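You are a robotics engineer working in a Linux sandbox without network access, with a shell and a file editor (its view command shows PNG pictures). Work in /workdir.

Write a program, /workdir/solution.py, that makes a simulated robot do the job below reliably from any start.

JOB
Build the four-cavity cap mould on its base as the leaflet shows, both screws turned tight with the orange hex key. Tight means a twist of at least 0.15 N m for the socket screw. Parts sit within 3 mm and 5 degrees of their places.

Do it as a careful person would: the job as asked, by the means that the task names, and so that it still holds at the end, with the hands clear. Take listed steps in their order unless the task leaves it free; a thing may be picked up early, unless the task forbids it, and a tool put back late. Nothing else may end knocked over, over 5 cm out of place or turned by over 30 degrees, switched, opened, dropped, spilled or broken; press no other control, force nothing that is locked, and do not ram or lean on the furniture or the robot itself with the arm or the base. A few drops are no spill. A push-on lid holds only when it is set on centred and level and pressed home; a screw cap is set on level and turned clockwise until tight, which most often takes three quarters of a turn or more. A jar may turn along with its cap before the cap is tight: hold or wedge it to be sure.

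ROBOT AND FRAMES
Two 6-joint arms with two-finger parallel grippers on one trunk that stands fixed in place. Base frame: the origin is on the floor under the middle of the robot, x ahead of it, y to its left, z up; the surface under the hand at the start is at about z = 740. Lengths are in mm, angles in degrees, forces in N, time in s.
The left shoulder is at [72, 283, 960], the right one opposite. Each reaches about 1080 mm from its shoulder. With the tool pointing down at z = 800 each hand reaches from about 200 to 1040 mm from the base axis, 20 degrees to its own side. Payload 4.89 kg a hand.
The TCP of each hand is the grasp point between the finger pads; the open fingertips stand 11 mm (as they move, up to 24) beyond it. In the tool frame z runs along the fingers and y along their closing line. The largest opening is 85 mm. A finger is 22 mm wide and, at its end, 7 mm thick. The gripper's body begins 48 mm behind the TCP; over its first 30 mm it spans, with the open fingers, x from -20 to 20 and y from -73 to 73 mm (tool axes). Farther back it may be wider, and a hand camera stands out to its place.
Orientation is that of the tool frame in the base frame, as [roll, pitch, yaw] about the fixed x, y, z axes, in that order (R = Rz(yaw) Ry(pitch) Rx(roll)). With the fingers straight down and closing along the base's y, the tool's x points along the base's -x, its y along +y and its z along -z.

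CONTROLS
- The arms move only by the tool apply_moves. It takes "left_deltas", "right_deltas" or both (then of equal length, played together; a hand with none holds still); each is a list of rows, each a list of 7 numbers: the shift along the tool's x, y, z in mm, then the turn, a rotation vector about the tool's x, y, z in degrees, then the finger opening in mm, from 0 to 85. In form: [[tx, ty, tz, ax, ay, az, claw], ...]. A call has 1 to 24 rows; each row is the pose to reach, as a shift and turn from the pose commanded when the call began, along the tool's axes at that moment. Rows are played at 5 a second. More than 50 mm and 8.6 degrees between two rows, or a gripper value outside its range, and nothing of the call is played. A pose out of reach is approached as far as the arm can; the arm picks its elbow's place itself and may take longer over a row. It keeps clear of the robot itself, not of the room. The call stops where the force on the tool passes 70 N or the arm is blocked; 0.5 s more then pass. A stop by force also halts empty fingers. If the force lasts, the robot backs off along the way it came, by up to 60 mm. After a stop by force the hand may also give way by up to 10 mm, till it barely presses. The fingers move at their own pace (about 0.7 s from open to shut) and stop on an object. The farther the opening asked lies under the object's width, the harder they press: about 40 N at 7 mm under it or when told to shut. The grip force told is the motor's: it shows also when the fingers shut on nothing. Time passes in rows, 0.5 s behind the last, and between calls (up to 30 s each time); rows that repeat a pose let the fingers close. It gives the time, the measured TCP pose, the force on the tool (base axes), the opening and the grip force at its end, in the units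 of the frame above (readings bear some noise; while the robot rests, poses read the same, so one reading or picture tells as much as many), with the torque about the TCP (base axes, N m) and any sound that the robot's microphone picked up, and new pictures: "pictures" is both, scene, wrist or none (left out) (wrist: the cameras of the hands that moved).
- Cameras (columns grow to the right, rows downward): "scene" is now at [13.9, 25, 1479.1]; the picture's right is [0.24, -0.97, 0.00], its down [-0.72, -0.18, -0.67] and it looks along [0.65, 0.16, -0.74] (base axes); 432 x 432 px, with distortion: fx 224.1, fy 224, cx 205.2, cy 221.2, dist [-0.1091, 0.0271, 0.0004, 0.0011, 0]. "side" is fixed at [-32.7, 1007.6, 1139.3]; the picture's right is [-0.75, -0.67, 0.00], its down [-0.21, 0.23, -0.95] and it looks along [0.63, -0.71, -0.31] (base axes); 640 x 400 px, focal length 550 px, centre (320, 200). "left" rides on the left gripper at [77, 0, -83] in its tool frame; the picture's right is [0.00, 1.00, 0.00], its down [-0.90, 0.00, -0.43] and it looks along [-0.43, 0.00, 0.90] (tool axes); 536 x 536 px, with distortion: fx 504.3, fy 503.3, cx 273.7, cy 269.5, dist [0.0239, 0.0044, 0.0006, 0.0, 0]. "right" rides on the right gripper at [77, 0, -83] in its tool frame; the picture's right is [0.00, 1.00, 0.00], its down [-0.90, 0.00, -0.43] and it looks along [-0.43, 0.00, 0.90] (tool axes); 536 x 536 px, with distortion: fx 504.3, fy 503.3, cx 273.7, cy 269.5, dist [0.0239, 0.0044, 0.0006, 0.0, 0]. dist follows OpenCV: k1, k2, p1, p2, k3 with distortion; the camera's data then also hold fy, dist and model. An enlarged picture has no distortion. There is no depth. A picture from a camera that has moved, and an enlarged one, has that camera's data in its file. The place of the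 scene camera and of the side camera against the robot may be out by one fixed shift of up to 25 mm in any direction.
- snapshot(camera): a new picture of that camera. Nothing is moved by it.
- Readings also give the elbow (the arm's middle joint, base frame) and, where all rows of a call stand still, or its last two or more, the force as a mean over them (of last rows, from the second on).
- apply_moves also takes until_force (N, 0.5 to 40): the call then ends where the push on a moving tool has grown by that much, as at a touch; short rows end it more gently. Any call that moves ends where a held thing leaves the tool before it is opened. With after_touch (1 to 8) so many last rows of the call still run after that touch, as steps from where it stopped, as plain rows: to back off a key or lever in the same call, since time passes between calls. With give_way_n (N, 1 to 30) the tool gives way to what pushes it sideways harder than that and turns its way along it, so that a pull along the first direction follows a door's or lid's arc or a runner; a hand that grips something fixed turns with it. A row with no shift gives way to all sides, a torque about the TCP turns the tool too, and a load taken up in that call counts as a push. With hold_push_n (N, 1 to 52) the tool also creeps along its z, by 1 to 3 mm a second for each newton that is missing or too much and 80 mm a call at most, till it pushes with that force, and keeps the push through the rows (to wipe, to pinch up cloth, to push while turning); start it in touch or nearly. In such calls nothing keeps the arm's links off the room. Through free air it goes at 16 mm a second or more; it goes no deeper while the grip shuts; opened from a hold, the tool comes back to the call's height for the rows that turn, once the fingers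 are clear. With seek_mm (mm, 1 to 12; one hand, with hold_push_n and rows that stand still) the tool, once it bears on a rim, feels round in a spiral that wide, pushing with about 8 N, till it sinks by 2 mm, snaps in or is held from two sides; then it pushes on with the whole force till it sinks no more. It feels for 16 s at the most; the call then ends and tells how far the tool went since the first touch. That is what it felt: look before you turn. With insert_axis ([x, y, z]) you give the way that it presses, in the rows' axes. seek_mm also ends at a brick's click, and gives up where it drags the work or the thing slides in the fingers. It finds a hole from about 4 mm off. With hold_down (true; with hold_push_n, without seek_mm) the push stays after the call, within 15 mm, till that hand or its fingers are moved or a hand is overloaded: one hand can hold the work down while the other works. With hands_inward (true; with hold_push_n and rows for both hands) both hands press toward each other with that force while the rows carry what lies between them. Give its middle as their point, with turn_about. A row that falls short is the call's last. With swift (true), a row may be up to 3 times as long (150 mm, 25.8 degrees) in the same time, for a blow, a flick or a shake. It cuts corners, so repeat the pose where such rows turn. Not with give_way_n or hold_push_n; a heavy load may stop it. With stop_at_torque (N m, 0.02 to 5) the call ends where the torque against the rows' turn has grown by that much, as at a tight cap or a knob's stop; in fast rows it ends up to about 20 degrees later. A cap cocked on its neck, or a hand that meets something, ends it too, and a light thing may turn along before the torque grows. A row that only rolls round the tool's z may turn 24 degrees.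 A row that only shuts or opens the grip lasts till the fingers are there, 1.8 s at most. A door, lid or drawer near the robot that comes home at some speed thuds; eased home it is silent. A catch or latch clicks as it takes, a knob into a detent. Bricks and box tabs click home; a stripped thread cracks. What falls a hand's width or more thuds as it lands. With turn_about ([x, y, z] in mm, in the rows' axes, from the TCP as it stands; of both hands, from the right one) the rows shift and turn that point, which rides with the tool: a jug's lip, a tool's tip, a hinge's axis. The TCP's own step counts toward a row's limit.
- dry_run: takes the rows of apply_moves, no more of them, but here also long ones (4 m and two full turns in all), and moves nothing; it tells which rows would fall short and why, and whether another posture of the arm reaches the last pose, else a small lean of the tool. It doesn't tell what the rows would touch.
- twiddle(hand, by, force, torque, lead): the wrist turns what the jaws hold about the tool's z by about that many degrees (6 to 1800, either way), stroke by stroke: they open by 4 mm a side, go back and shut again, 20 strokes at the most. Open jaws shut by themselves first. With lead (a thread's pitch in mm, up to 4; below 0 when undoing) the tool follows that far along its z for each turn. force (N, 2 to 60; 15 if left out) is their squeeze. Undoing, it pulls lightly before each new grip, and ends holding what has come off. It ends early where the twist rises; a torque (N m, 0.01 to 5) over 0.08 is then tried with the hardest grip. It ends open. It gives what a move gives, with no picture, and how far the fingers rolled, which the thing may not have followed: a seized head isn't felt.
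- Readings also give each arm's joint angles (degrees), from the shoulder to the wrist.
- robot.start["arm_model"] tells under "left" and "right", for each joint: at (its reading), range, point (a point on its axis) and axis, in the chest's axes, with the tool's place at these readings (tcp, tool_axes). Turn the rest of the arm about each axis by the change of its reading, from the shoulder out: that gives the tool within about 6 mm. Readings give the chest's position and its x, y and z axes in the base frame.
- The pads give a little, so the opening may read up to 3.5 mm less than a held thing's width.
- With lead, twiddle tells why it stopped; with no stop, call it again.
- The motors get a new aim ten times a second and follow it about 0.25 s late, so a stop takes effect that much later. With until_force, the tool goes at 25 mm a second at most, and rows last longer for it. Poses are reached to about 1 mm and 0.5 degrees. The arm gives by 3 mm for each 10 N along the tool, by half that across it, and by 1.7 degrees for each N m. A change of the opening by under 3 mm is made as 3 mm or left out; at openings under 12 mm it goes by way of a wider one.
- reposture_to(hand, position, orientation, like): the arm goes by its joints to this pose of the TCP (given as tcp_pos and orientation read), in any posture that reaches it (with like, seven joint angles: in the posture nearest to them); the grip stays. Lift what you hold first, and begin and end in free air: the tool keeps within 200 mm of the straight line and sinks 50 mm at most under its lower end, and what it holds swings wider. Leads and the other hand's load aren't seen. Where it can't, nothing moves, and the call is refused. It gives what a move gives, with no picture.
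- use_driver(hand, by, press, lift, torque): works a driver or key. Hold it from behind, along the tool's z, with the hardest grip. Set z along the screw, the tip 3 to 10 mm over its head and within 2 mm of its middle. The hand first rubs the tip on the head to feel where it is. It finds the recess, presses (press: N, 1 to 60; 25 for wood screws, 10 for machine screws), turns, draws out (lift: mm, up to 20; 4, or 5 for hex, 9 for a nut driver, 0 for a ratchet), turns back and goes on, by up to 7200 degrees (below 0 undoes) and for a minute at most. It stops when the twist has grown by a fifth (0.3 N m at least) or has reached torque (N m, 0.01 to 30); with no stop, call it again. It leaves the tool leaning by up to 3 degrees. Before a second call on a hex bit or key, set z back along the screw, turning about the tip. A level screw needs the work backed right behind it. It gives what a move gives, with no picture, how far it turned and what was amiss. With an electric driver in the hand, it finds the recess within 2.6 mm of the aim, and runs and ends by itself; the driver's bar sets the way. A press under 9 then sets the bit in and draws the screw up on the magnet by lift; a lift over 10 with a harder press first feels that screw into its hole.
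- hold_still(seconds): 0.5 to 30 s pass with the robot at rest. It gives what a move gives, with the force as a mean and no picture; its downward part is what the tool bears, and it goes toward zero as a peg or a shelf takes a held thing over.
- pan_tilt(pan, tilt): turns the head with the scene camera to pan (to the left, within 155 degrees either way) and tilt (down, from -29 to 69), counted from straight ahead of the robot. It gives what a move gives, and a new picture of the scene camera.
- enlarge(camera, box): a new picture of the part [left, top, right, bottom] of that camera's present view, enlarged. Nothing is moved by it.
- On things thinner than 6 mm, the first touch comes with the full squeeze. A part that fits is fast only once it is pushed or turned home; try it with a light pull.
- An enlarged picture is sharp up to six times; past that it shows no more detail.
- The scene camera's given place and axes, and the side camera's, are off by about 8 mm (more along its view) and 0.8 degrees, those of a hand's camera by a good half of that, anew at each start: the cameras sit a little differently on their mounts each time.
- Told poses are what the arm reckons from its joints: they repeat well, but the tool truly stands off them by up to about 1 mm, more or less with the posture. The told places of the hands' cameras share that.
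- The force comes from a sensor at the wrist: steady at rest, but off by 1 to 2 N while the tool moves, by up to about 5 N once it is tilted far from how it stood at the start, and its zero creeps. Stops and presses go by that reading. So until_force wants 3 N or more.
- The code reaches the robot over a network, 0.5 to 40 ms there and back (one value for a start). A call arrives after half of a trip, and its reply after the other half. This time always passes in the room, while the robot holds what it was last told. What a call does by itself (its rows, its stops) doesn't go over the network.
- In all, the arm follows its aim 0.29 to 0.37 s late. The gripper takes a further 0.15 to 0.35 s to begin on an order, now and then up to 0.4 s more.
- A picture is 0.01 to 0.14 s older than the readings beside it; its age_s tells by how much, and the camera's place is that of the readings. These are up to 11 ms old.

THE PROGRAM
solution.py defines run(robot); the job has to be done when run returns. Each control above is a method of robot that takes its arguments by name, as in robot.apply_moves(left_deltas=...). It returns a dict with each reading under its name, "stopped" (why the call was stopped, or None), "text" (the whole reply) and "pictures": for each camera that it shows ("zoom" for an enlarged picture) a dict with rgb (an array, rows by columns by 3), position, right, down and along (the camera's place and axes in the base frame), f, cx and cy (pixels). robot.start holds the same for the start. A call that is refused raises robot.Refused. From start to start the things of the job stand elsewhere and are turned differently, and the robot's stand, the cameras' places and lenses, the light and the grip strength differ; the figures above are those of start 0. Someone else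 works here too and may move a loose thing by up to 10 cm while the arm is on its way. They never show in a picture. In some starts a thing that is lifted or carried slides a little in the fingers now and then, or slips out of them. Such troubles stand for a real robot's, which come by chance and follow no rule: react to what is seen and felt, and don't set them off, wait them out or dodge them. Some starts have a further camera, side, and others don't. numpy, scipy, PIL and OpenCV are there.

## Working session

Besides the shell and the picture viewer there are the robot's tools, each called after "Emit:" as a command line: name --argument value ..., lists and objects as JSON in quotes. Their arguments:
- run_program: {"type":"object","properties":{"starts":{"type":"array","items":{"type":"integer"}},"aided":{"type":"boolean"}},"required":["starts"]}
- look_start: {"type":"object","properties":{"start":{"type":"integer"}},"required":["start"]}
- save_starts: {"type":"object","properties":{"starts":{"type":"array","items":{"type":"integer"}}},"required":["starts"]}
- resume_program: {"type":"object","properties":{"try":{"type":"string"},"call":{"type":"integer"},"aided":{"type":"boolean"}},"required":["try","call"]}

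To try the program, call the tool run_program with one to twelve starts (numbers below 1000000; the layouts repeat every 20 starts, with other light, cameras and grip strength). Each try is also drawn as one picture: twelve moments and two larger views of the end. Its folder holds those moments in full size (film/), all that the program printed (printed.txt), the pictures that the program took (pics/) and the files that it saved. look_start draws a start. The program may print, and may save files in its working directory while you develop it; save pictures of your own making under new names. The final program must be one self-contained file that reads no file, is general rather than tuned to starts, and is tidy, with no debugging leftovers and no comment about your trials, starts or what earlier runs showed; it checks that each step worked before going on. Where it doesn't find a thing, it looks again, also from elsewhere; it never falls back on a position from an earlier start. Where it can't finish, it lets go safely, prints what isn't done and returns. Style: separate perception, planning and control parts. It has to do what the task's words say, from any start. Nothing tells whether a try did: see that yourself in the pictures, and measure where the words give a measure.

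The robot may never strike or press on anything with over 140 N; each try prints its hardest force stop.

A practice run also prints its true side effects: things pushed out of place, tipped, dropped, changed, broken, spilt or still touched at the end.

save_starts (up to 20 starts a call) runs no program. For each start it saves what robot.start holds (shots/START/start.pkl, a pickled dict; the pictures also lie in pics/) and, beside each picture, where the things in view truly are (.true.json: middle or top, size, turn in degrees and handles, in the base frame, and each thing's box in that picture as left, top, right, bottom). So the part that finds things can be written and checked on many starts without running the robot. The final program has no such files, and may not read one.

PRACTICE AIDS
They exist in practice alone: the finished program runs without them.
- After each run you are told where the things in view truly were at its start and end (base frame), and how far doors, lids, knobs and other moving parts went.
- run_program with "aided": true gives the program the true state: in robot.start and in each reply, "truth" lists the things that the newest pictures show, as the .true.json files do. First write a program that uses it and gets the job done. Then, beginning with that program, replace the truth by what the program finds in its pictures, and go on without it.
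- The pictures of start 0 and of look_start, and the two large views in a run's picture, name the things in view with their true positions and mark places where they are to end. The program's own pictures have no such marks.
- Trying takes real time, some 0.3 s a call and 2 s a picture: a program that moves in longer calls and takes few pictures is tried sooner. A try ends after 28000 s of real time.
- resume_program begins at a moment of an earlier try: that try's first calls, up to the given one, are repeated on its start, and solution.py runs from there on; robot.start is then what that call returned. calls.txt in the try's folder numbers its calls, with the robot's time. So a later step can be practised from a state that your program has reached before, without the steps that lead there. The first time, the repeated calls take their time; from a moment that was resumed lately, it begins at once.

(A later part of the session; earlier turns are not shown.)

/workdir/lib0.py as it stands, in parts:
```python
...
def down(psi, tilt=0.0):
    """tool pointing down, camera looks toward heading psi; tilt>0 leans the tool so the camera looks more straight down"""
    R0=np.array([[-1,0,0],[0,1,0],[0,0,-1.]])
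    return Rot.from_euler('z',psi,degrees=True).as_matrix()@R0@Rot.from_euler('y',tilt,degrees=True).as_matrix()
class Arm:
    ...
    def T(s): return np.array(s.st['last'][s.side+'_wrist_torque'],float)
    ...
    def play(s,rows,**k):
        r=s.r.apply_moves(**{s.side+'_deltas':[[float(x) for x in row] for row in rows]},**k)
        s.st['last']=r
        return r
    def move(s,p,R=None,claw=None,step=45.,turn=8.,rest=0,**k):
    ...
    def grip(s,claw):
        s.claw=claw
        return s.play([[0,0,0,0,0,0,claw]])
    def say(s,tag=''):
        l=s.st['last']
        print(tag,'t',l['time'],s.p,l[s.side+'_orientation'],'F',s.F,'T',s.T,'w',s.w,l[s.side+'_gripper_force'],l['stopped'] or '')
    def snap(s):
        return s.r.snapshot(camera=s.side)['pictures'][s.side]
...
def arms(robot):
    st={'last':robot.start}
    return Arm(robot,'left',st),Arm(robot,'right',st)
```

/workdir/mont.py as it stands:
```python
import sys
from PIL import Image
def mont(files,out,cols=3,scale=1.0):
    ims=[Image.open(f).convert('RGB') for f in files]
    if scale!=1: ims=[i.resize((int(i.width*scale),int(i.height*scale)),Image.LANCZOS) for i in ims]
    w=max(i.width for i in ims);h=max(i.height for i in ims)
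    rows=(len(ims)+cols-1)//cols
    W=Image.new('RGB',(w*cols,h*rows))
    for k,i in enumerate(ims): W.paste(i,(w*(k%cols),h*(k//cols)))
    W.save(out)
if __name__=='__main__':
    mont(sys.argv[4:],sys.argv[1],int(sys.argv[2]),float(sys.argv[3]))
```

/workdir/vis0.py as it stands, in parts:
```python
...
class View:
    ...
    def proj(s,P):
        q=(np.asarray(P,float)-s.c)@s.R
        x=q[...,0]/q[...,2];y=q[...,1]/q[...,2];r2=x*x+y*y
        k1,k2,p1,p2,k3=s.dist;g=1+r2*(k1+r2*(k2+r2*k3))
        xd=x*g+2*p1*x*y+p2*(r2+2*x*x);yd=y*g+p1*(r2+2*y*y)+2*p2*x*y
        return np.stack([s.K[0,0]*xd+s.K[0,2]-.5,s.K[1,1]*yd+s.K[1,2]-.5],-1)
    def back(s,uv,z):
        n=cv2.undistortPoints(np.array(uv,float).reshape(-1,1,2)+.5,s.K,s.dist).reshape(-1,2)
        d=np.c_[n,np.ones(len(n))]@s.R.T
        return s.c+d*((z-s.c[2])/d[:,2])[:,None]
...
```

```bash
cd /workdir && sed -n 11,17p runs/004_start1/printed.txt | cut -c1-330; tail -16 runs/004_start1/calls.txt; cat > tmp/q.py <<'EOF'
import sys,json,glob; sys.path.insert(0,'/workdir')
from vis0 import *
from PIL import Image
fs=sorted(glob.glob('runs/004_start1/pics/*_left.png'))[-10:]
g=[cv2.GaussianBlur(cv2.imread(f,0).astype(np.float32),(0,0),1.5) for f in fs]
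mask=np.zeros((536,536),np.uint8);mask[10:320,10:526]=1
for a in g[:6]+[g[7],g[9]]:
    _,w=cv2.findTransformECC(g[0],a,np.eye(2,3,dtype=np.float32),cv2.MOTION_TRANSLATION,(3,100,1e-6),mask,1);print(w[:,2])
vs=pickle.load(open('runs/004_start1/views.pkl','rb'))
z=[p for p in vs if not p['tag'].endswith('full')]
print([p['tag'] for p in z])
def sheet(z,f,cols=4,s=480):
    W=Image.new('RGB',(s*cols,s*((len(z)+cols-1)//cols)))
    for k,p in enumerate(z):
        i=Image.fromarray(p['rgb']);i.thumbnail((s,s));W.paste(i,(s*(k%cols),s*(k//cols)))
    W.save(f)
sheet(z[:12],'tmp/a.png');sheet(z[12:21]+[p for p in vs if p['tag'] in('retainer_full','stripper_full','cavity_full')],'tmp/b.png')
EOF
python3 tmp/q.py
```

```text
85 t 154.6 [330.6 370.4 756.9] [180.0, 0.0, 179.7] F [-0.1  0.4  0.1] T [-0.05 -0.02  0.02] w 85.3 0.0 
70 t 158.7 [330.3 370.1 759.2] [-180.0, 0.0, -179.8] F [0.4 0.5 0.3] T [-0.07  0.05  0.01] w 70.5 0.0 
56 t 162.7 [329.7 369.9 759.9] [180.0, 0.0, 179.7] F [0.2 0.  1.2] T [ 0.   -0.02  0.02] w 56.4 0.0 stopped in row 10 (left hand): the force on the tool changed by as much as was asked; the commanded pose now lies on the row's line, as far along as the tool got
40 t 166.4 [330.4 370.2 762.6] [-180.0, -0.1, -179.8] F [0.9 0.5 0.6] T [-0.06  0.1   0.  ] w 40.5 0.1 stopped in row 8 (left hand): the force on the tool changed by as much as was asked; the commanded pose now lies on the row's line, as far along as the tool got
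25 t 169.8 [329.9 370.1 764.5] [180.0, -0.1, 179.7] F [0.4 0.4 0.5] T [-0.05  0.07  0.01] w 25.1 0.0 
10 t 173.9 [329.8 370.  764.5] [-180.0, -0.1, -179.8] F [-0.1  0.   0.6] T [ 0.01 -0.04  0.03] w 10.5 0.0 stopped in row 9 (left hand): the force on the tool changed by as much as was asked; the commanded pose now lies on the row's line, as far along as the tool got
0 t 177.4 [329.4 369.8 764. ] [-180.0, -0.1, -179.8] F [0.5 0.6 0.6] T [-0.07  0.08  0.01] w 0.0 29.4 stopped in row 8 (left hand): the force on the tool changed by as much as was asked; the commanded pose now lies on the row's line, as far along as the tool got
166 150.3 s snapshot
167 151.8 s apply_moves
168 154.6 s apply_moves
169 156.1 s apply_moves
170 158.7 s apply_moves
171 160.1 s apply_moves
172 162.7 s apply_moves
173 164.1 s apply_moves
174 166.4 s apply_moves
175 167.8 s apply_moves
176 169.8 s apply_moves
177 171.3 s apply_moves
178 173.9 s apply_moves
179 175.3 s apply_moves
180 177.4 s apply_moves
181 178.9 s apply_moves
[-2.1385699e-08 -1.1814521e-08]
[0.01075677 0.06889794]
[ 0.03035958 -0.01141969]
[0.04166055 0.01173741]
[-1.3467826  4.52347  ]
[-2.9163256  1.3425574]
[-2.146862  4.704139]
[-1.9842051  5.4009476]
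['core', 'core', 'ring', 'ring', 'bush', 'bush', 'red', 'red', 'screw', 'screw', 'pillar', 'pillar', 'sprue', 'sprue', 'sprue', 'key', 'key', 'key', 'holder', 'holder', 'holder', 'retainer', 'retainer', 'stripper', 'stripper', 'cavity', 'cavity', 'cavity', 'cavity', 'base', 'base']
```

View /workdir/tmp/a.png

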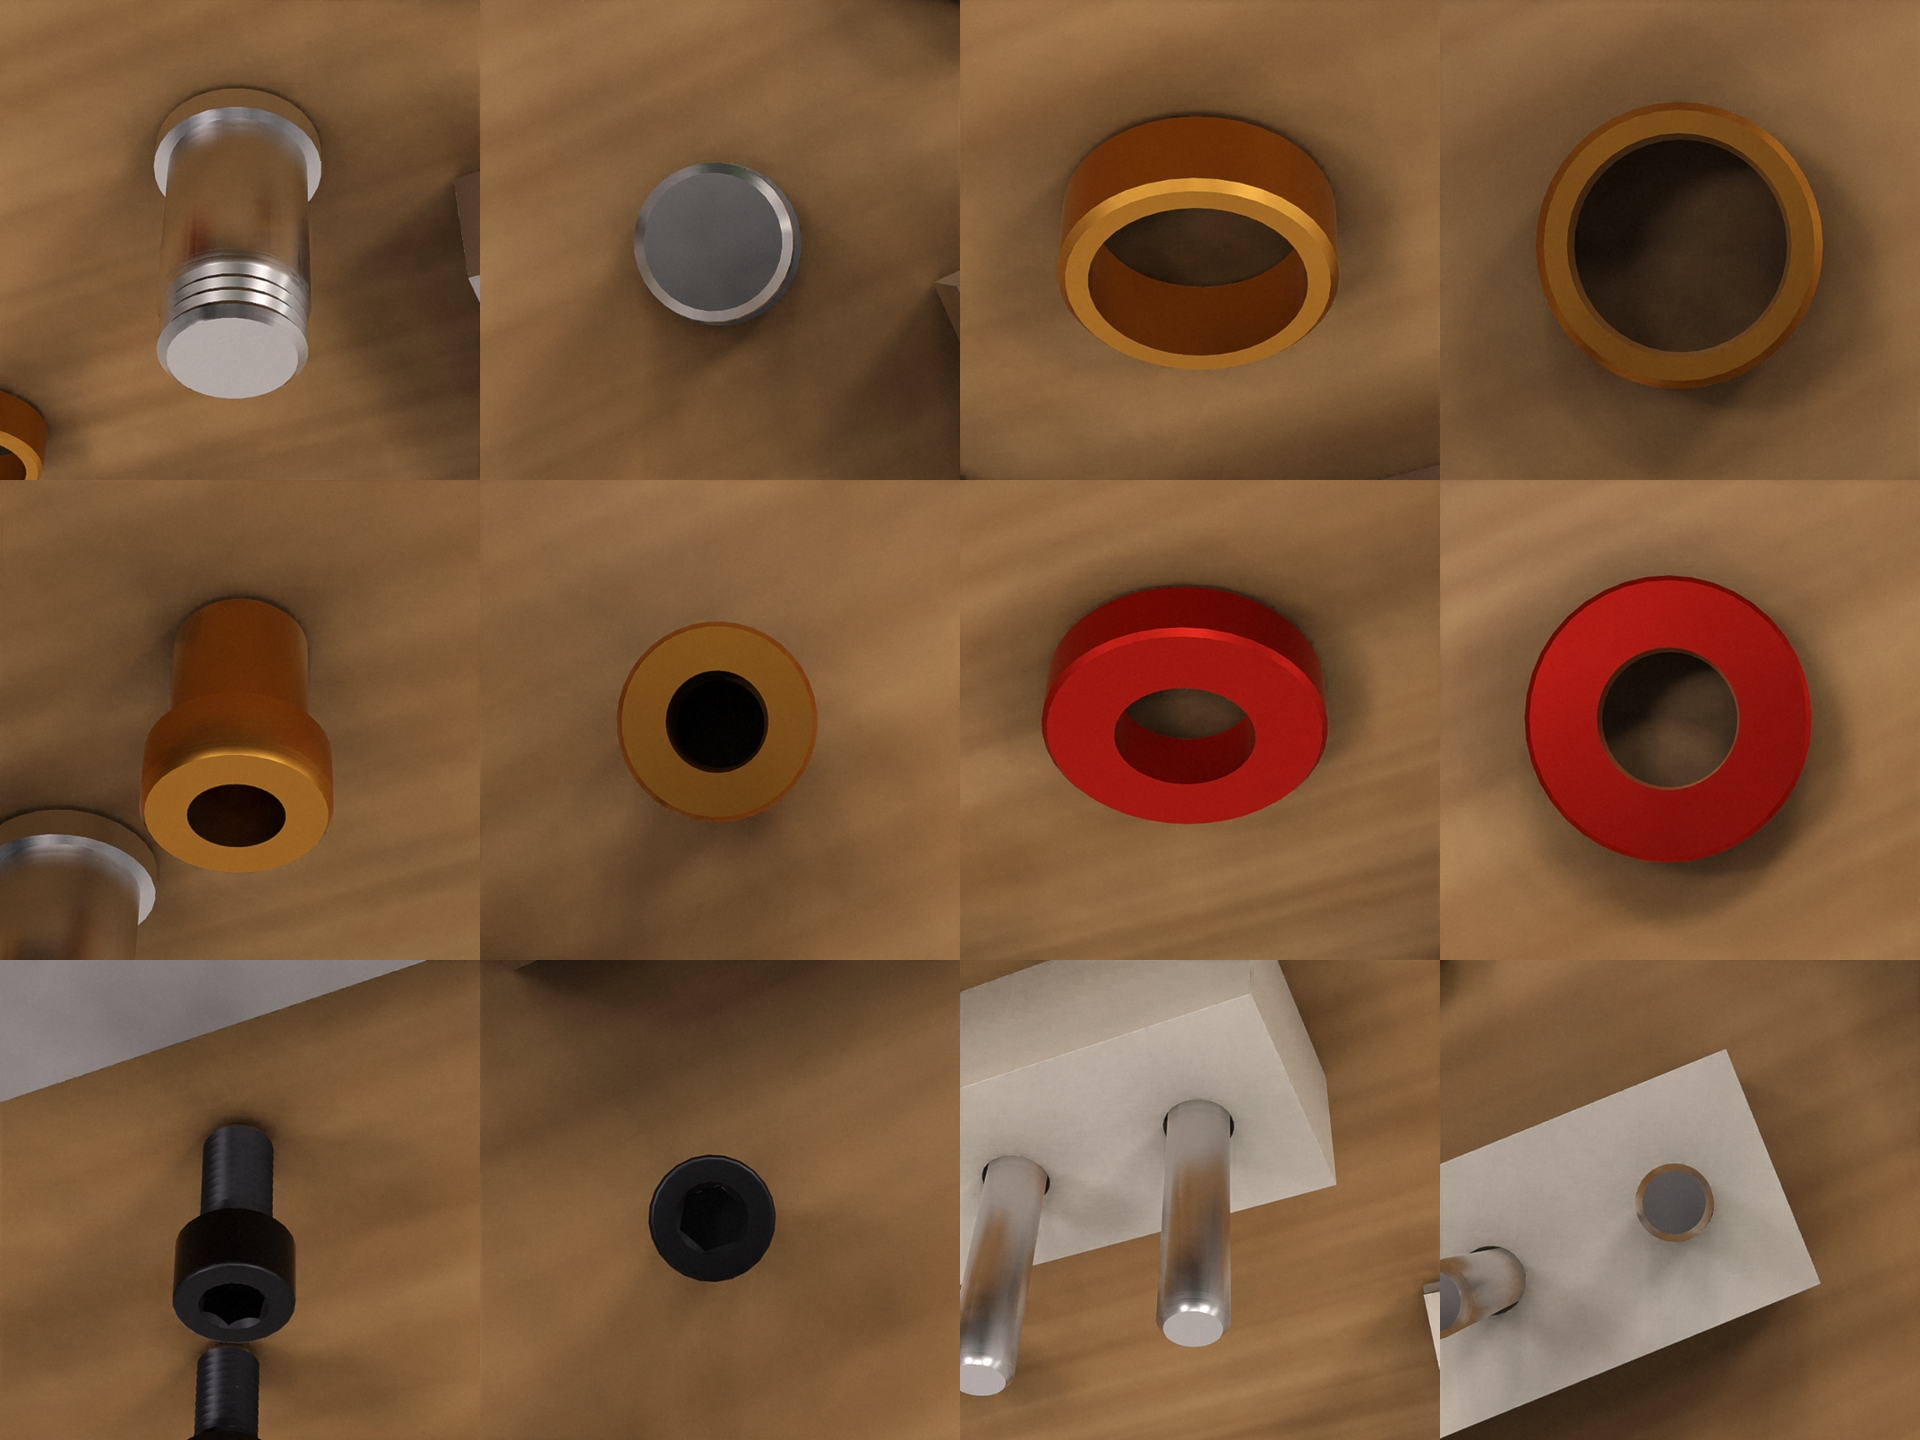

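View /workdir/tmp/b.png

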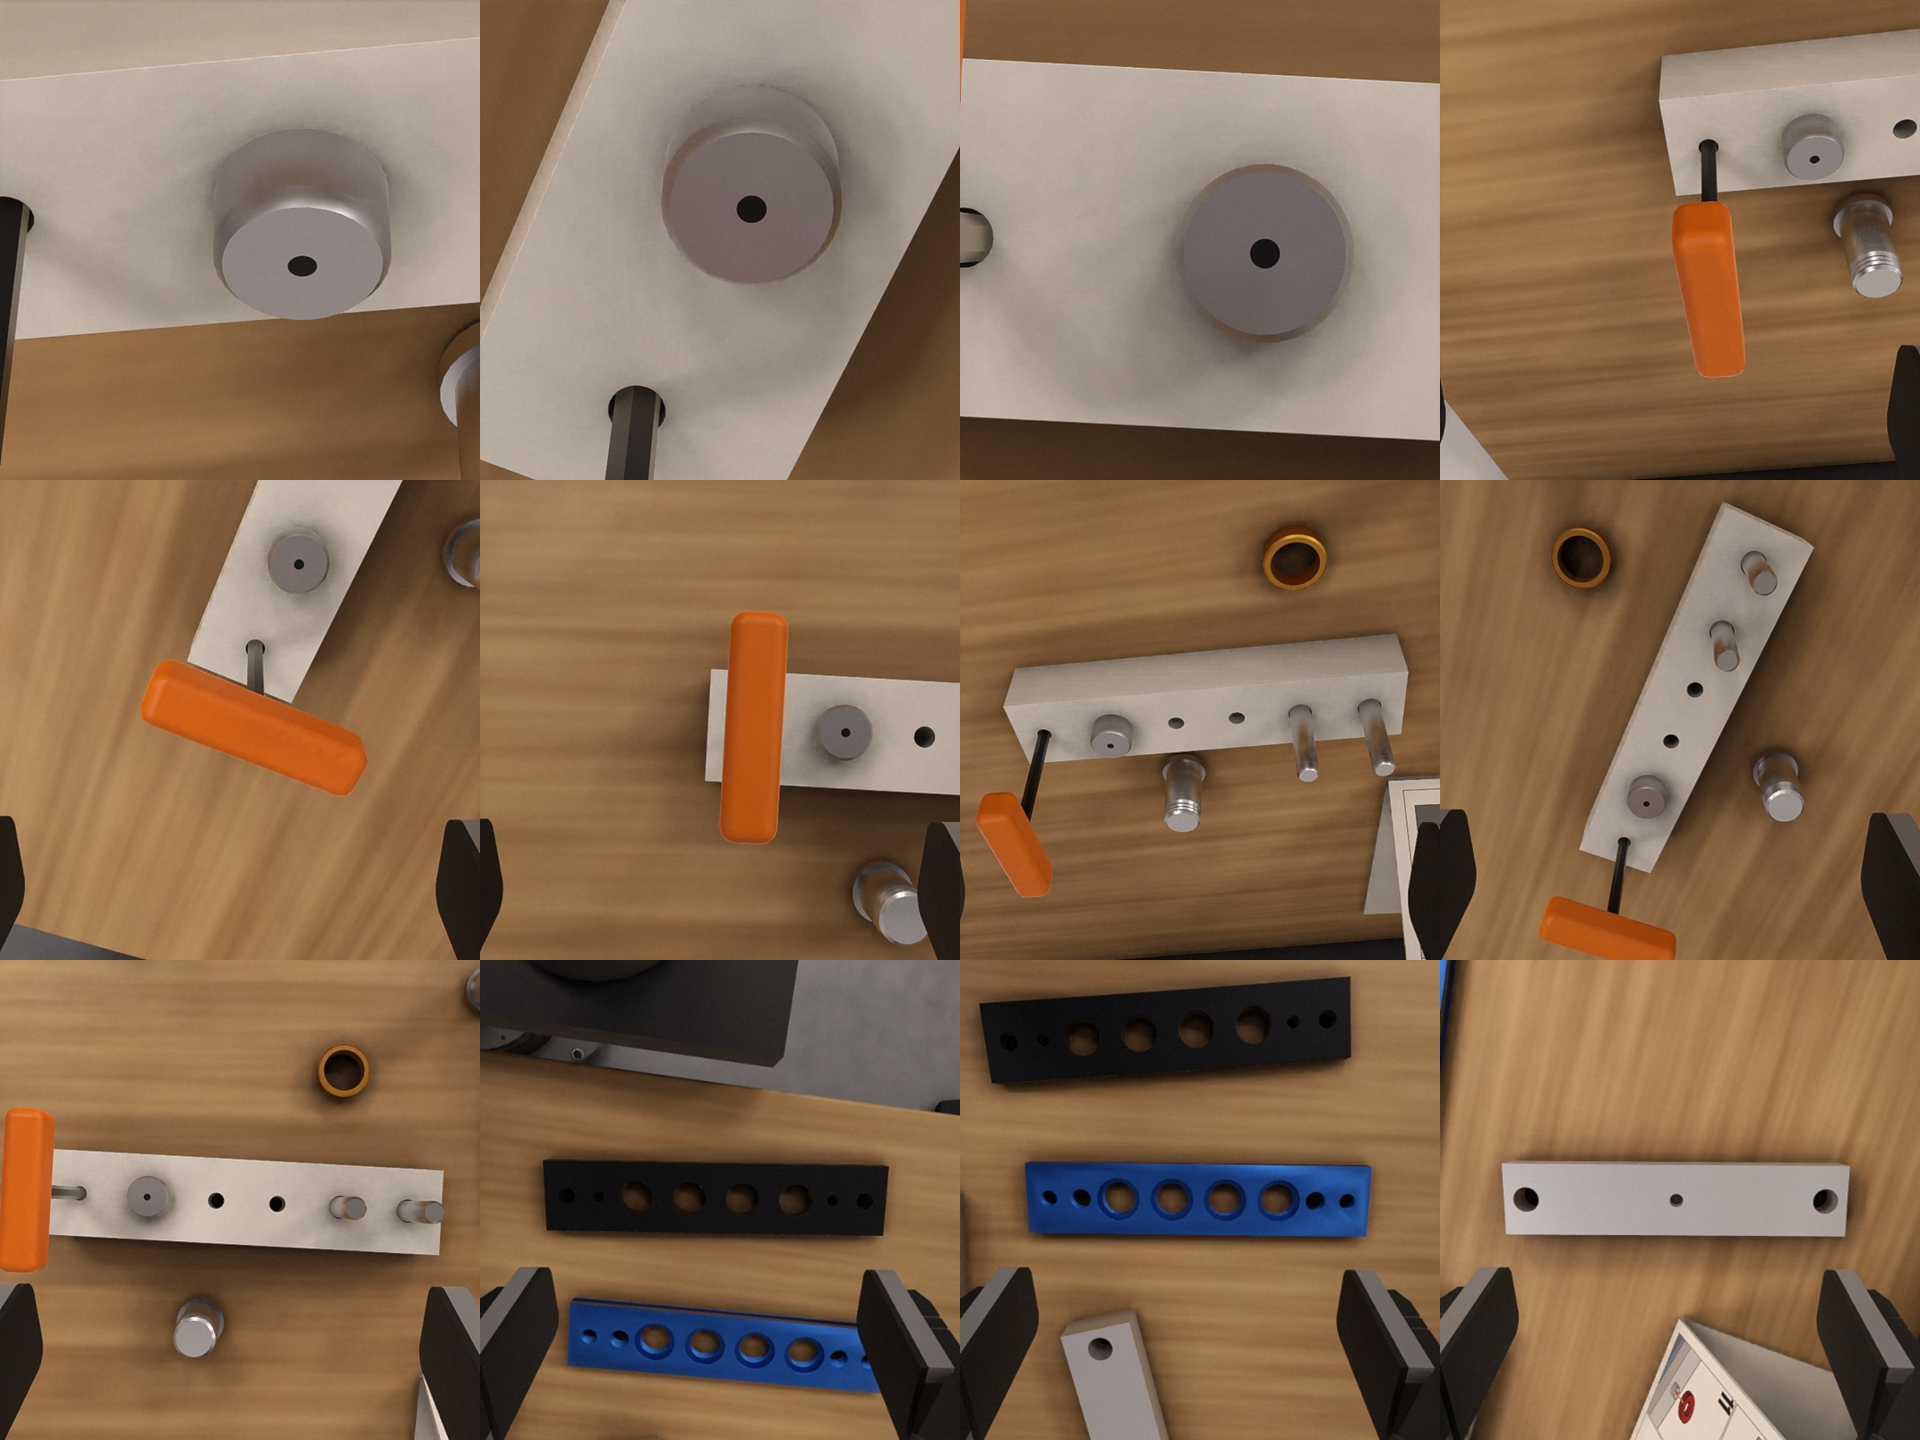

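```bash
cd /workdir && cat >> vis0.py <<'EOF'
def sample(img,uv):
    uv=uv.astype(np.float32)
    return cv2.remap(img,uv[...,0],uv[...,1],cv2.INTER_LINEAR,borderMode=cv2.BORDER_REPLICATE)
def circ(x,n=90):
    a=np.arange(n)*2*np.pi/n; d=np.c_[np.cos(a),np.sin(a),0*a]
    return x[:3]+x[3]*d,d
def fitcircle(views,x,band,zprior=None):
    x=np.array(x,float)
    ims=[cv2.GaussianBlur(v.rgb.astype(np.float32),(0,0),1) for v in views]
    for b in [band,band,band*.6,band*.4,.3,.3]:
        P,d=circ(x); t=np.linspace(-b,b,41); obs=[]
        for v,im in zip(views,ims):
            s=sample(im,v.proj(P[:,None]+d[:,None]*t[:,None])); g=np.linalg.norm(np.gradient(s,axis=1),axis=2)
            obs.append(v.proj(P+d*t[g.argmax(1)][:,None]))
        def res(x):
            return np.concatenate([np.linalg.norm(v.back(o,x[2])[:,:2]-x[:2],axis=1)-x[3] for v,o in zip(views,obs)]+([[100*(x[2]-zprior)]] if zprior else []))
        s=least_squares(res,x,loss='cauchy',f_scale=b/4); x=s.x
    return np.r_[x,np.median(abs(s.fun))]
def radial(v,c,rmax):
    im=cv2.GaussianBlur(v.rgb.astype(np.float32),(0,0),.8)
    P,d=circ(np.r_[c[:3],0]); t=np.arange(1,rmax,.05)
    g=np.linalg.norm(np.gradient(sample(im,v.proj(P[:,None]+d[:,None]*t[:,None])),axis=1),axis=2).mean(0)
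    return [(round(float(t[i]),2),round(float(g[i]),1)) for i in range(2,len(t)-2) if g[i]==g[max(0,i-5):i+6].max() and g[i]>.8]
EOF
cat > tmp/q.py <<'EOF'
import sys,json,glob; sys.path.insert(0,'/workdir')
from vis0 import *
from PIL import Image
np.set_printoptions(precision=2,suppress=True,linewidth=150)
corr=np.array([3.76,3.39,-7.43,0.38,0.37,-0.26])
vs=pickle.load(open('runs/004_start1/views.pkl','rb'))
G=lambda t:[View(p,corr) for p in vs if p['tag']==t]
def tri(views,uvs):
    return least_squares(lambda x:np.concatenate([v.proj(x)-np.array(u)*536/480 for v,u in zip(views,uvs)]),views[0].raw['c']).x
tiles=[]
for tag,uvs,rs in [('core',[(232,358),(233,241)],[10]),('ring',[(238,281),(239,246)],[12.6,15.5]),('bush',[(236,335),(237,242)],[6.2,11.7]),('red',[(224,255),(228,239)],[12.3]),('screw',[(234,342),(232,258)],[6.2]),('pillar',[(232,368),(234,242)],[5]),('sprue',[(302,265),(272,209),(305,253)],[2,11])]:
    V=G(tag);c=tri(V,uvs)
    for r in rs:
        x=fitcircle(V,[*c,r],.8);print(tag,x)
    print('   ',radial(V[-1],x,28),V[-1].c)
    # overlay ladder in the oblique view
    v=V[0];im=cv2.resize(v.rgb,None,fx=1.2,fy=1.2,interpolation=cv2.INTER_CUBIC)
    prof={'core':[(15,0),(15,5),(12,5),(12,34),(11.5,46.5),(10,48)],'ring':[(16.5,0),(16.5,11),(12.6,0)],'bush':[(9,0),(12.5,20),(12.5,22),(12.5,31)],'red':[(25,0),(25,11),(12.3,0)],'screw':[(4,0),(6.5,20),(6.5,28)],'pillar':[(6,35),(6.5,35)],'sprue':[(12,35),(12,50)]}[tag]
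    for r,z in prof:
        for q in v.proj(circ(np.array([x[0],x[1],740+z,r]),48)[0]): cv2.circle(im,tuple(int(round(k)) for k in (q+.5)*1.2-.5),1,(0,255,0),-1)
    if tag!='pillar': tiles.append(cv2.resize(im,(643,643)))
Image.fromarray(np.vstack([np.hstack(tiles[:3]),np.hstack(tiles[3:6])])).save('tmp/a.png')
for tag,c,yaw,sg,holes in [('retainer',[269,523,752],7,-1,[(117,6.3),(92,4.4),(63,12.5)]),('stripper',[394,550,752],2,-1,[(117,6.3),(92,7.5),(63,16.8)]),('cavity',[629,508,766],-75,-1,[(117,9.3)]),('base',[453,211.5,765],-.6,1,[(117,6.2),(92,4),(63,15.3)])]:
    V=G(tag)[:2];e=sg*np.array([-np.sin(np.radians(yaw)),np.cos(np.radians(yaw)),0])
    for s,r in holes:
        x=fitcircle(V,[*(c+s*e),r],2,c[2]);print(tag,x,(x[:3]-c)@e,radial(V[1],x,r+3))
print(fitcircle(G('cavity')[2:],[629,508,766,5],2))
EOF
python3 tmp/q.py
```

```text
core [373.57  28.11 788.78  10.11   0.07]
    [(10.1, 11.4), (11.65, 12.5), (12.85, 1.4)] [377.04  32.   959.64]
ring [336.65  97.65 752.79  12.64   0.06]
ring [337.11  97.4  752.32  15.35   0.03]
    [(12.0, 5.6), (12.75, 8.5), (15.35, 5.9), (16.25, 6.6)] [339.52  99.9  951.25]
bush [ 271.97 -116.37  772.37    6.28    0.07]
bush [ 271.67 -116.17  772.44   11.96    0.09]
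    [(6.0, 9.7), (6.5, 6.4), (11.45, 2.3), (12.0, 4.8)] [ 275.08 -114.12  951.28]
red [270.37 -11.32 752.16  12.21   0.05]
    [(11.1, 2.0), (12.15, 6.3), (23.65, 2.8), (24.5, 4.9)] [275.63  -6.82 952.95]
screw [543.09  70.6  764.9    6.46   0.04]
    [(3.05, 2.5), (3.75, 2.9), (6.45, 23.7)] [544.93  74.6  956.14]
pillar [515.94 -31.93 822.56   4.75   0.06]
    [(4.75, 5.4), (5.85, 10.0), (16.0, 1.6), (18.55, 1.7), (19.7, 2.4), (21.15, 1.2), (21.9, 1.0), (22.5, 1.0), (23.25, 0.9)] [518.51 -29.14 980.07]
sprue [ 508.85 -182.87  788.85    1.95    0.06]
sprue [ 508.79 -182.79  788.79   10.72    0.08]
    [(1.95, 20.8), (10.75, 3.3), (11.85, 5.4), (12.45, 0.9), (13.0, 0.9), (23.65, 2.9), (24.7, 1.2), (25.7, 0.9), (26.0, 0.9), (26.5, 0.9), (26.9, 0.9), (27.5, 0.9)] [ 507.61 -187.59 1050.49]
retainer [282.58 406.4  752.     6.31   0.12] 117.38112018583612 [(4.95, 1.2), (6.25, 1.7)]
retainer [280.07 430.94 752.     4.13   0.09] 92.71948663977795 [(4.1, 4.3), (4.6, 1.9)]
retainer [276.74 459.41 752.    12.79   0.11] 64.0603366825071 [(12.75, 2.8)]
stripper [397.97 433.62 752.     6.07   0.14] 116.44624059100741 [(6.1, 6.4)]
stripper [397.32 458.38 752.     7.43   0.12] 91.67692037188863 [(7.45, 7.5)]
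stripper [396.49 487.04 752.    16.6    0.11] 63.012900734955444 [(11.1, 1.5), (11.45, 1.5), (12.6, 2.9), (16.65, 3.7)]
cavity [516.28 477.25 766.     9.7    0.06] 116.83738742364679 [(6.05, 1.3), (9.7, 16.0)]
base [454.59 327.95 765.     6.31   0.05] 116.46449116372312 [(4.55, 1.0), (6.3, 11.0)]
base [454.2  303.1  765.     4.11   0.05] 91.60974442862042 [(4.1, 10.8)]
base [453.73 274.31 765.    15.2    0.07] 62.81803237768776 [(14.2, 1.4), (15.2, 6.0)]
[628.92 508.12 766.61   5.25   0.09]
```

View /workdir/tmp/a.png

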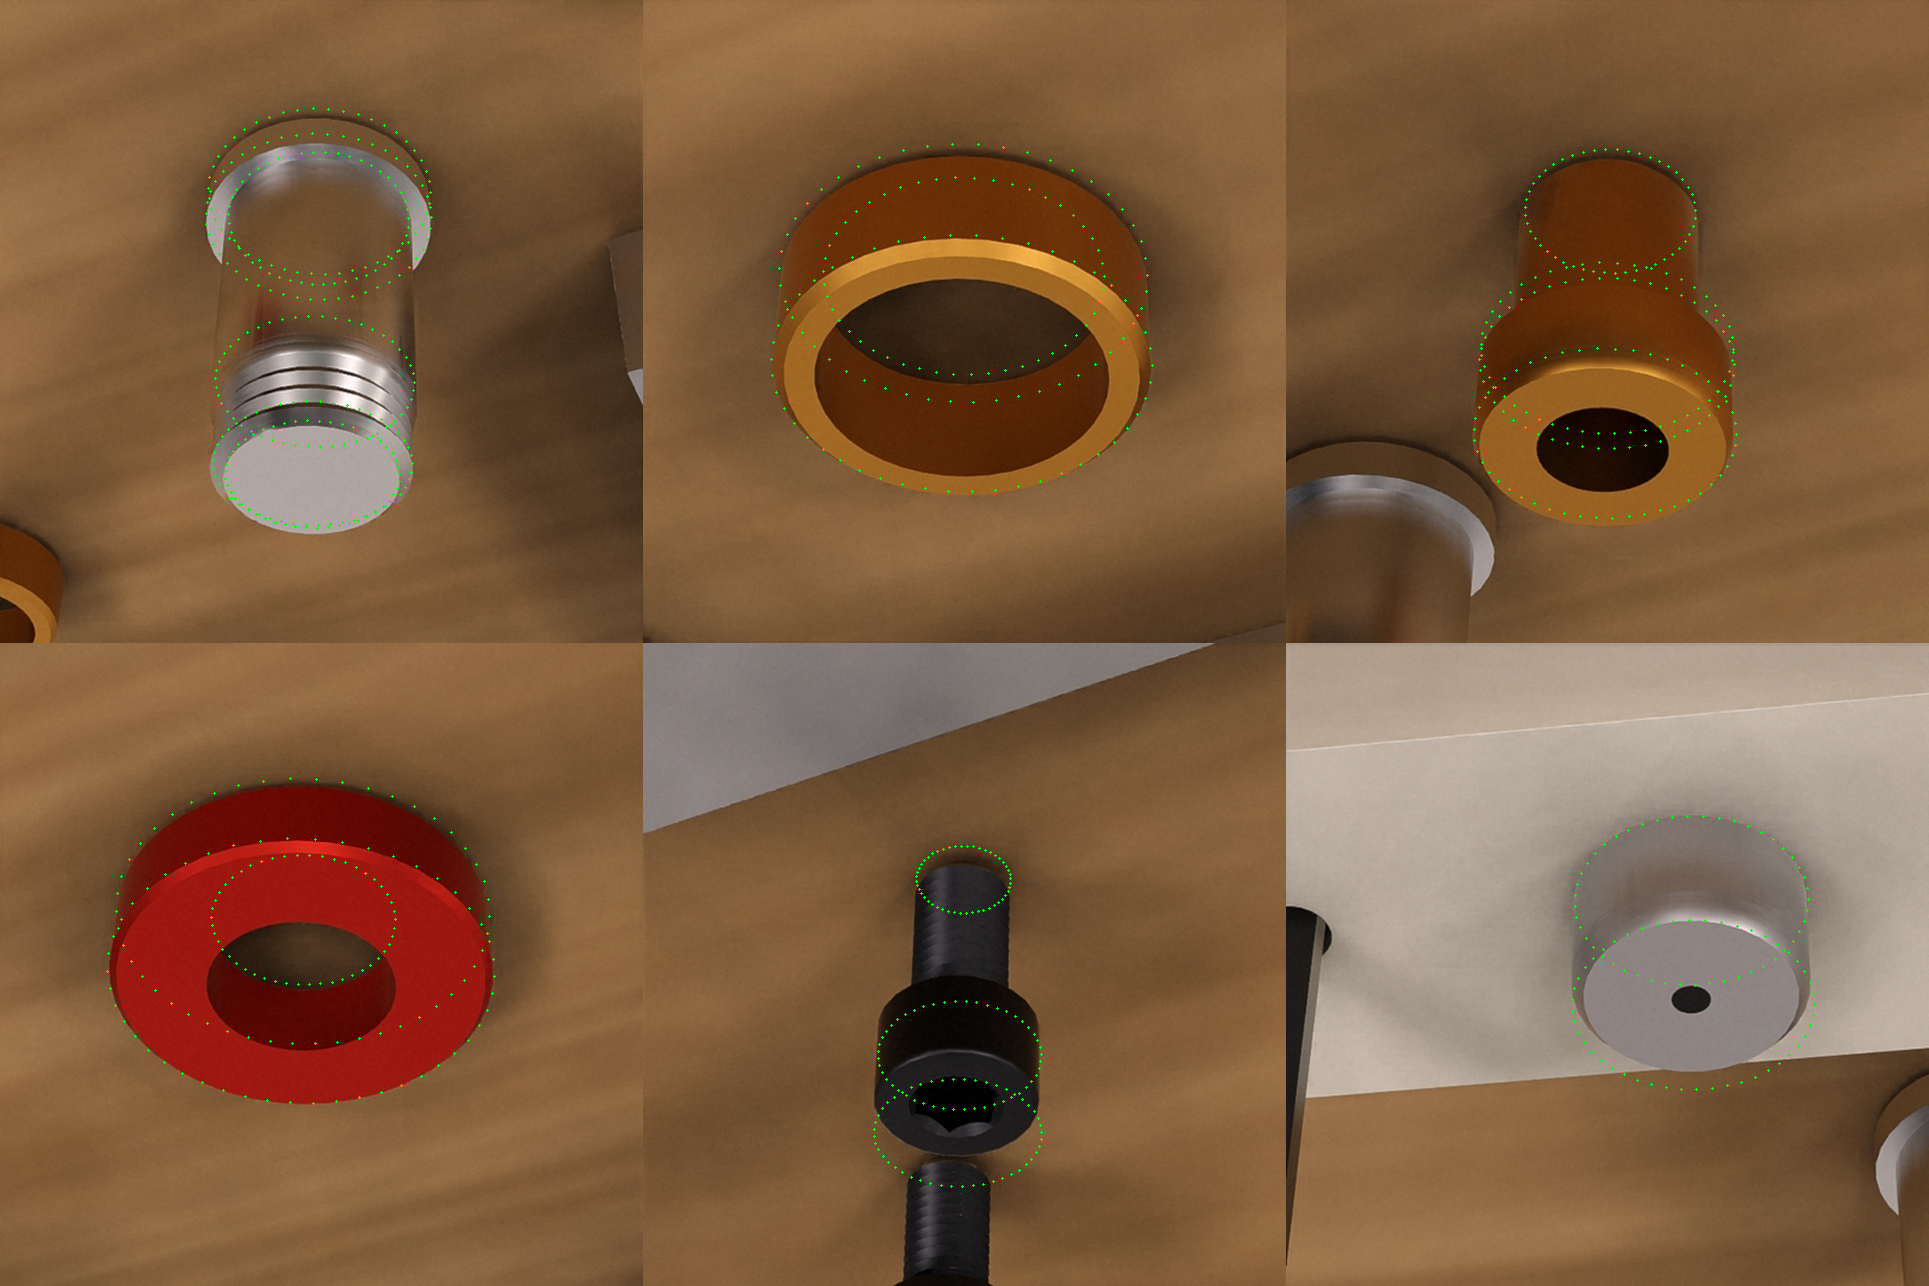

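```bash
cd /workdir
cat > solution.py <<'EOF'
import sys; sys.path.insert(0,'/workdir')
from lib0 import *
from vis0 import View
np.set_printoptions(precision=2,suppress=True,linewidth=150)
def extra(r):
    return ' | '.join(l for l in r['text'].split('\n') if not l.startswith(('left_','right_','chest','head','time','left joints','right joints')))
def run(robot):
    L,Rr=arms(robot)
    Rr.move([450,-550,1080])
    for tgt,psi in [([255,412,762],-74),([255,412,762],106),([269,523,762],-83)]:
        d=L.R.T@(np.array(tgt)-L.p);a=Rot.from_matrix(L.R.T@down(psi)).as_rotvec(degrees=True)
        r=robot.dry_run(left_deltas=[[*map(float,d),*map(float,a),85]]);print({k:v for k,v in r.items() if k not in('truth','text')})
    L.move([373.6,28.6,850],down(0),claw=50)
    L.move([373.6,28.6,787],down(0),step=20);L.grip(0);L.say('grip')
    L.move([373.6,28.6,850],down(0),rest=2);L.say('up');L.snap()
    R=down(89.4);c=np.array([453.44,211.8]);e=np.array([np.cos(np.radians(89.4)),np.sin(np.radians(89.4))])
    p=c+63*e
    L.move([*p,850],R)
    for off in (3,2,1.5,1,.5,0):
        L.move([*(p+off*e),817],R);L.say(off)
        r=L.move([*L.p[:2],803],R,step=1,until_force=8);L.say('   ');print('   ',extra(r)[:100])
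        L.snap()
        if L.p[2]<808.5: break
    r=L.play([[0,0,0,0,0,0,0]]*6,hold_push_n=15);L.say('push');print(extra(r))
    L.grip(45);L.say();L.move([*p,870],R);L.snap()
EOF
```

```text
(no output)
```

Emit:
run_program --starts '[1]' --aided true

```text
start 1: the program ran to its end; ended at 38 s after 32 calls; force stops 0; side effects: none; picture: runs/005_start1/film.png
truly, at the start (base frame, mm): mould base middle [453.0, 212.0, 752.0], turned -90.0 degrees; core retainer plate middle [269.0, 523.0, 746.0], turned 97.0 degrees; stripper plate middle [394.0, 550.0, 746.0], turned -88.0 degrees; cavity plate middle [629.0, 508.0, 753.0], turned -165.0 degrees; core middle [293.0, 287.0, 764.0], turned 48.0 degrees; stripper ring middle [566.0, 224.0, 746.0], turned -103.0 degrees; core middle [306.0, -164.0, 764.0], turned -10.0 degrees; stripper ring middle [267.0, 177.0, 746.0], turned 39.0 degrees; core middle [374.0, 29.0, 764.0], turned 84.0 degrees; stripper ring middle [337.0, 98.0, 746.0], turned -6.0 degrees; core middle [588.0, -155.0, 764.0], turned 157.0 degrees; stripper ring middle [428.0, -66.0, 746.0], turned -27.0 degrees; guide pillar middle [516.0, -31.0, 783.0], turned -93.0 degrees; guide bush middle [272.0, -116.0, 756.0], turned 71.0 degrees; guide pillar middle [514.0, -71.0, 783.0], turned -93.0 degrees; guide bush middle [227.0, -194.0, 756.0], turned 86.0 degrees
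truly, at the end (base frame, mm): mould base middle [453.0, 212.0, 752.0], turned -90.0 degrees; core retainer plate middle [269.0, 523.0, 746.0], turned 97.0 degrees; stripper plate middle [394.0, 550.0, 746.0], turned -88.0 degrees; cavity plate middle [629.0, 508.0, 753.0], turned -165.0 degrees; core middle [293.0, 287.0, 764.0], turned 48.0 degrees; stripper ring middle [566.0, 224.0, 746.0], turned -103.0 degrees; core middle [306.0, -164.0, 764.0], turned -10.0 degrees; stripper ring middle [267.0, 177.0, 746.0], turned 39.0 degrees; core middle [454.0, 275.0, 783.0], turned 173.0 degrees; stripper ring middle [337.0, 98.0, 746.0], turned -6.0 degrees; core middle [588.0, -155.0, 764.0], turned 157.0 degrees; stripper ring middle [428.0, -66.0, 746.0], turned -27.0 degrees; guide pillar middle [516.0, -31.0, 783.0], turned -93.0 degrees; guide bush middle [272.0, -116.0, 756.0], turned 71.0 degrees; guide pillar middle [514.0, -71.0, 783.0], turned -93.0 degrees; guide bush middle [227.0, -194.0, 756.0], turned 86.0 degrees
-0.01] w 24.8 41.1 
    t 19.5 [454.6 277.4 812.4] [179.8, -0.3, -90.5] F [0.1 0.6 0.6] T [-0.1   0.03  0.01] w 24.8 40.7 stopped in row 9 (left hand): the force on the tool changed by as much as was asked; the commanded pose now lies on the row's line, as far along as the tool got
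    stopped in row 9 (left hand): the force on the tool changed by as much as was asked; the commanded p
1.5 t 20.4 [454.  276.1 817. ] [-179.7, -0.1, -90.5] F [ 0.2  0.6 -2. ] T [-0.08  0.03 -0.02] w 24.8 40.9 
    t 22.8 [454.1 275.8 812.3] [-179.7, -0.1, -90.5] F [-0.1 -0.1 -0.4] T [-0.04 -0.03  0.01] w 24.8 40.5 stopped in row 9 (left hand): the force on the tool changed by as much as was asked; the commanded pose now lies on the row's line, as far along as the tool got
    stopped in row 9 (left hand): the force on the tool changed by as much as was asked; the commanded p
1 t 23.7 [453.9 276.2 817.2] [179.7, 0.1, -91.0] F [-0.4  0.2 -2. ] T [-0.04 -0.06 -0.01] w 24.8 41.1 
    t 26.1 [454.2 276.  812.3] [179.7, 0.1, -91.0] F [-0.2 -0.1  0.1] T [ 0.01 -0.01  0.  ] w 24.8 40.9 stopped in row 9 (left hand): the force on the tool changed by as much as was asked; the commanded pose now lies on the row's line, as far along as the tool got
    stopped in row 9 (left hand): the force on the tool changed by as much as was asked; the commanded p
0.5 t 27.0 [453.2 275.6 816.7] [-179.9, 0.3, -90.5] F [ 0.   0.1 -2.2] T [ 0.    0.01 -0.02] w 24.8 40.5 
    t 29.0 [453.3 275.8 812.7] [-179.7, -0.1, -90.5] F [-0.1 -0.1 -2. ] T [ 0.02 -0.02 -0.01] w 24.8 40.5 stopped in row 7 (left hand): the force on the tool changed by as much as was asked; the commanded pose now lies on the row's line, as far along as the tool got
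    stopped in row 7 (left hand): the force on the tool changed by as much as was asked; the commanded p
0 t 29.8 [454.6 275.2 816.5] [179.6, 0.1, -90.5] F [ 0.  0. -2.] T [ 0.    0.01 -0.01] w 24.8 40.9 
    t 33.4 [454.5 274.2 806.6] [-179.9, -0.1, -90.5] F [-0.2  0.2 -0.3] T [-0.04  0.04  0.01] w 24.8 40.6 stopped in row 14 (left hand): the force on the tool changed by as much as was asked; the commanded pose now lies on the row's line, as far along as the tool got
    stopped in row 14 (left hand): the force on the tool changed by as much as was asked; the commanded 
push t 35.3 [454.7 274.3 806.5] [-179.9, -0.1, -90.4] F [-2.8  1.1 13.4] T [-0.05  0.19  0.02] w 24.8 41.0 

 t 37.4 [454.6 274.3 806.5] [-179.9, -0.1, -90.5] F [0.3 0.1 0. ] T [-0.01  0.04  0.02] w 44.8 0.1
```

```bash
cd /workdir && head -8 runs/005_start1/printed.txt | cut -c1-600; python3 mont.py tmp/a.png 4 0.9 $(ls runs/005_start1/pics/*.png | grep -v 000_ | sed -n '1p;2p;7p;8p')
```

```text
{'stopped': None, 'left hand would fall short': "row 1 (row 1: the arm would meet the robot's body; short by 82.0 mm and 14.0 degrees; another posture of the arm reaches the last pose)", 'pictures': {}}
{'stopped': None, 'left hand would fall short': "row 1 (row 1: the arm would meet the robot's body; short by 82.0 mm and 20.0 degrees; another posture of the arm reaches the last pose)", 'pictures': {}}
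{'stopped': None, 'left hand would fall short': "row 1 (row 1: the arm would meet the robot's body; short by 60.0 mm and 11.0 degrees; another posture of the arm reaches the last pose)", 'pictures': {}}
grip t 8.4 [373.4  28.8 787.6] [180.0, 0.0, 180.0] F [-0.1  0.   0.6] T [-0.03 -0.02  0.01] w 24.8 40.8 
up t 9.9 [373.5  28.8 849.9] [180.0, 0.0, 180.0] F [-0.3  0.6 -2.4] T [-0.07 -0.05 -0.01] w 24.8 40.3 
3 t 13.8 [454.1 277.4 817.6] [-179.8, 0.3, -90.5] F [-0.3  0.1 -1.6] T [-0.02 -0.03  0.  ] w 24.8 40.9 
    t 16.3 [454.3 277.5 812.5] [-179.9, 0.3, -90.5] F [-0.2  0.1  0.1] T [0.01 0.   0.01] w 24.8 40.8 stopped in row 10 (left hand): the force on the tool changed by as much as was asked; the commanded pose now lies on the row's line, as far along as the tool got
    stopped in row 10 (left hand): the force on the tool changed by as much as was asked; the commanded 
```

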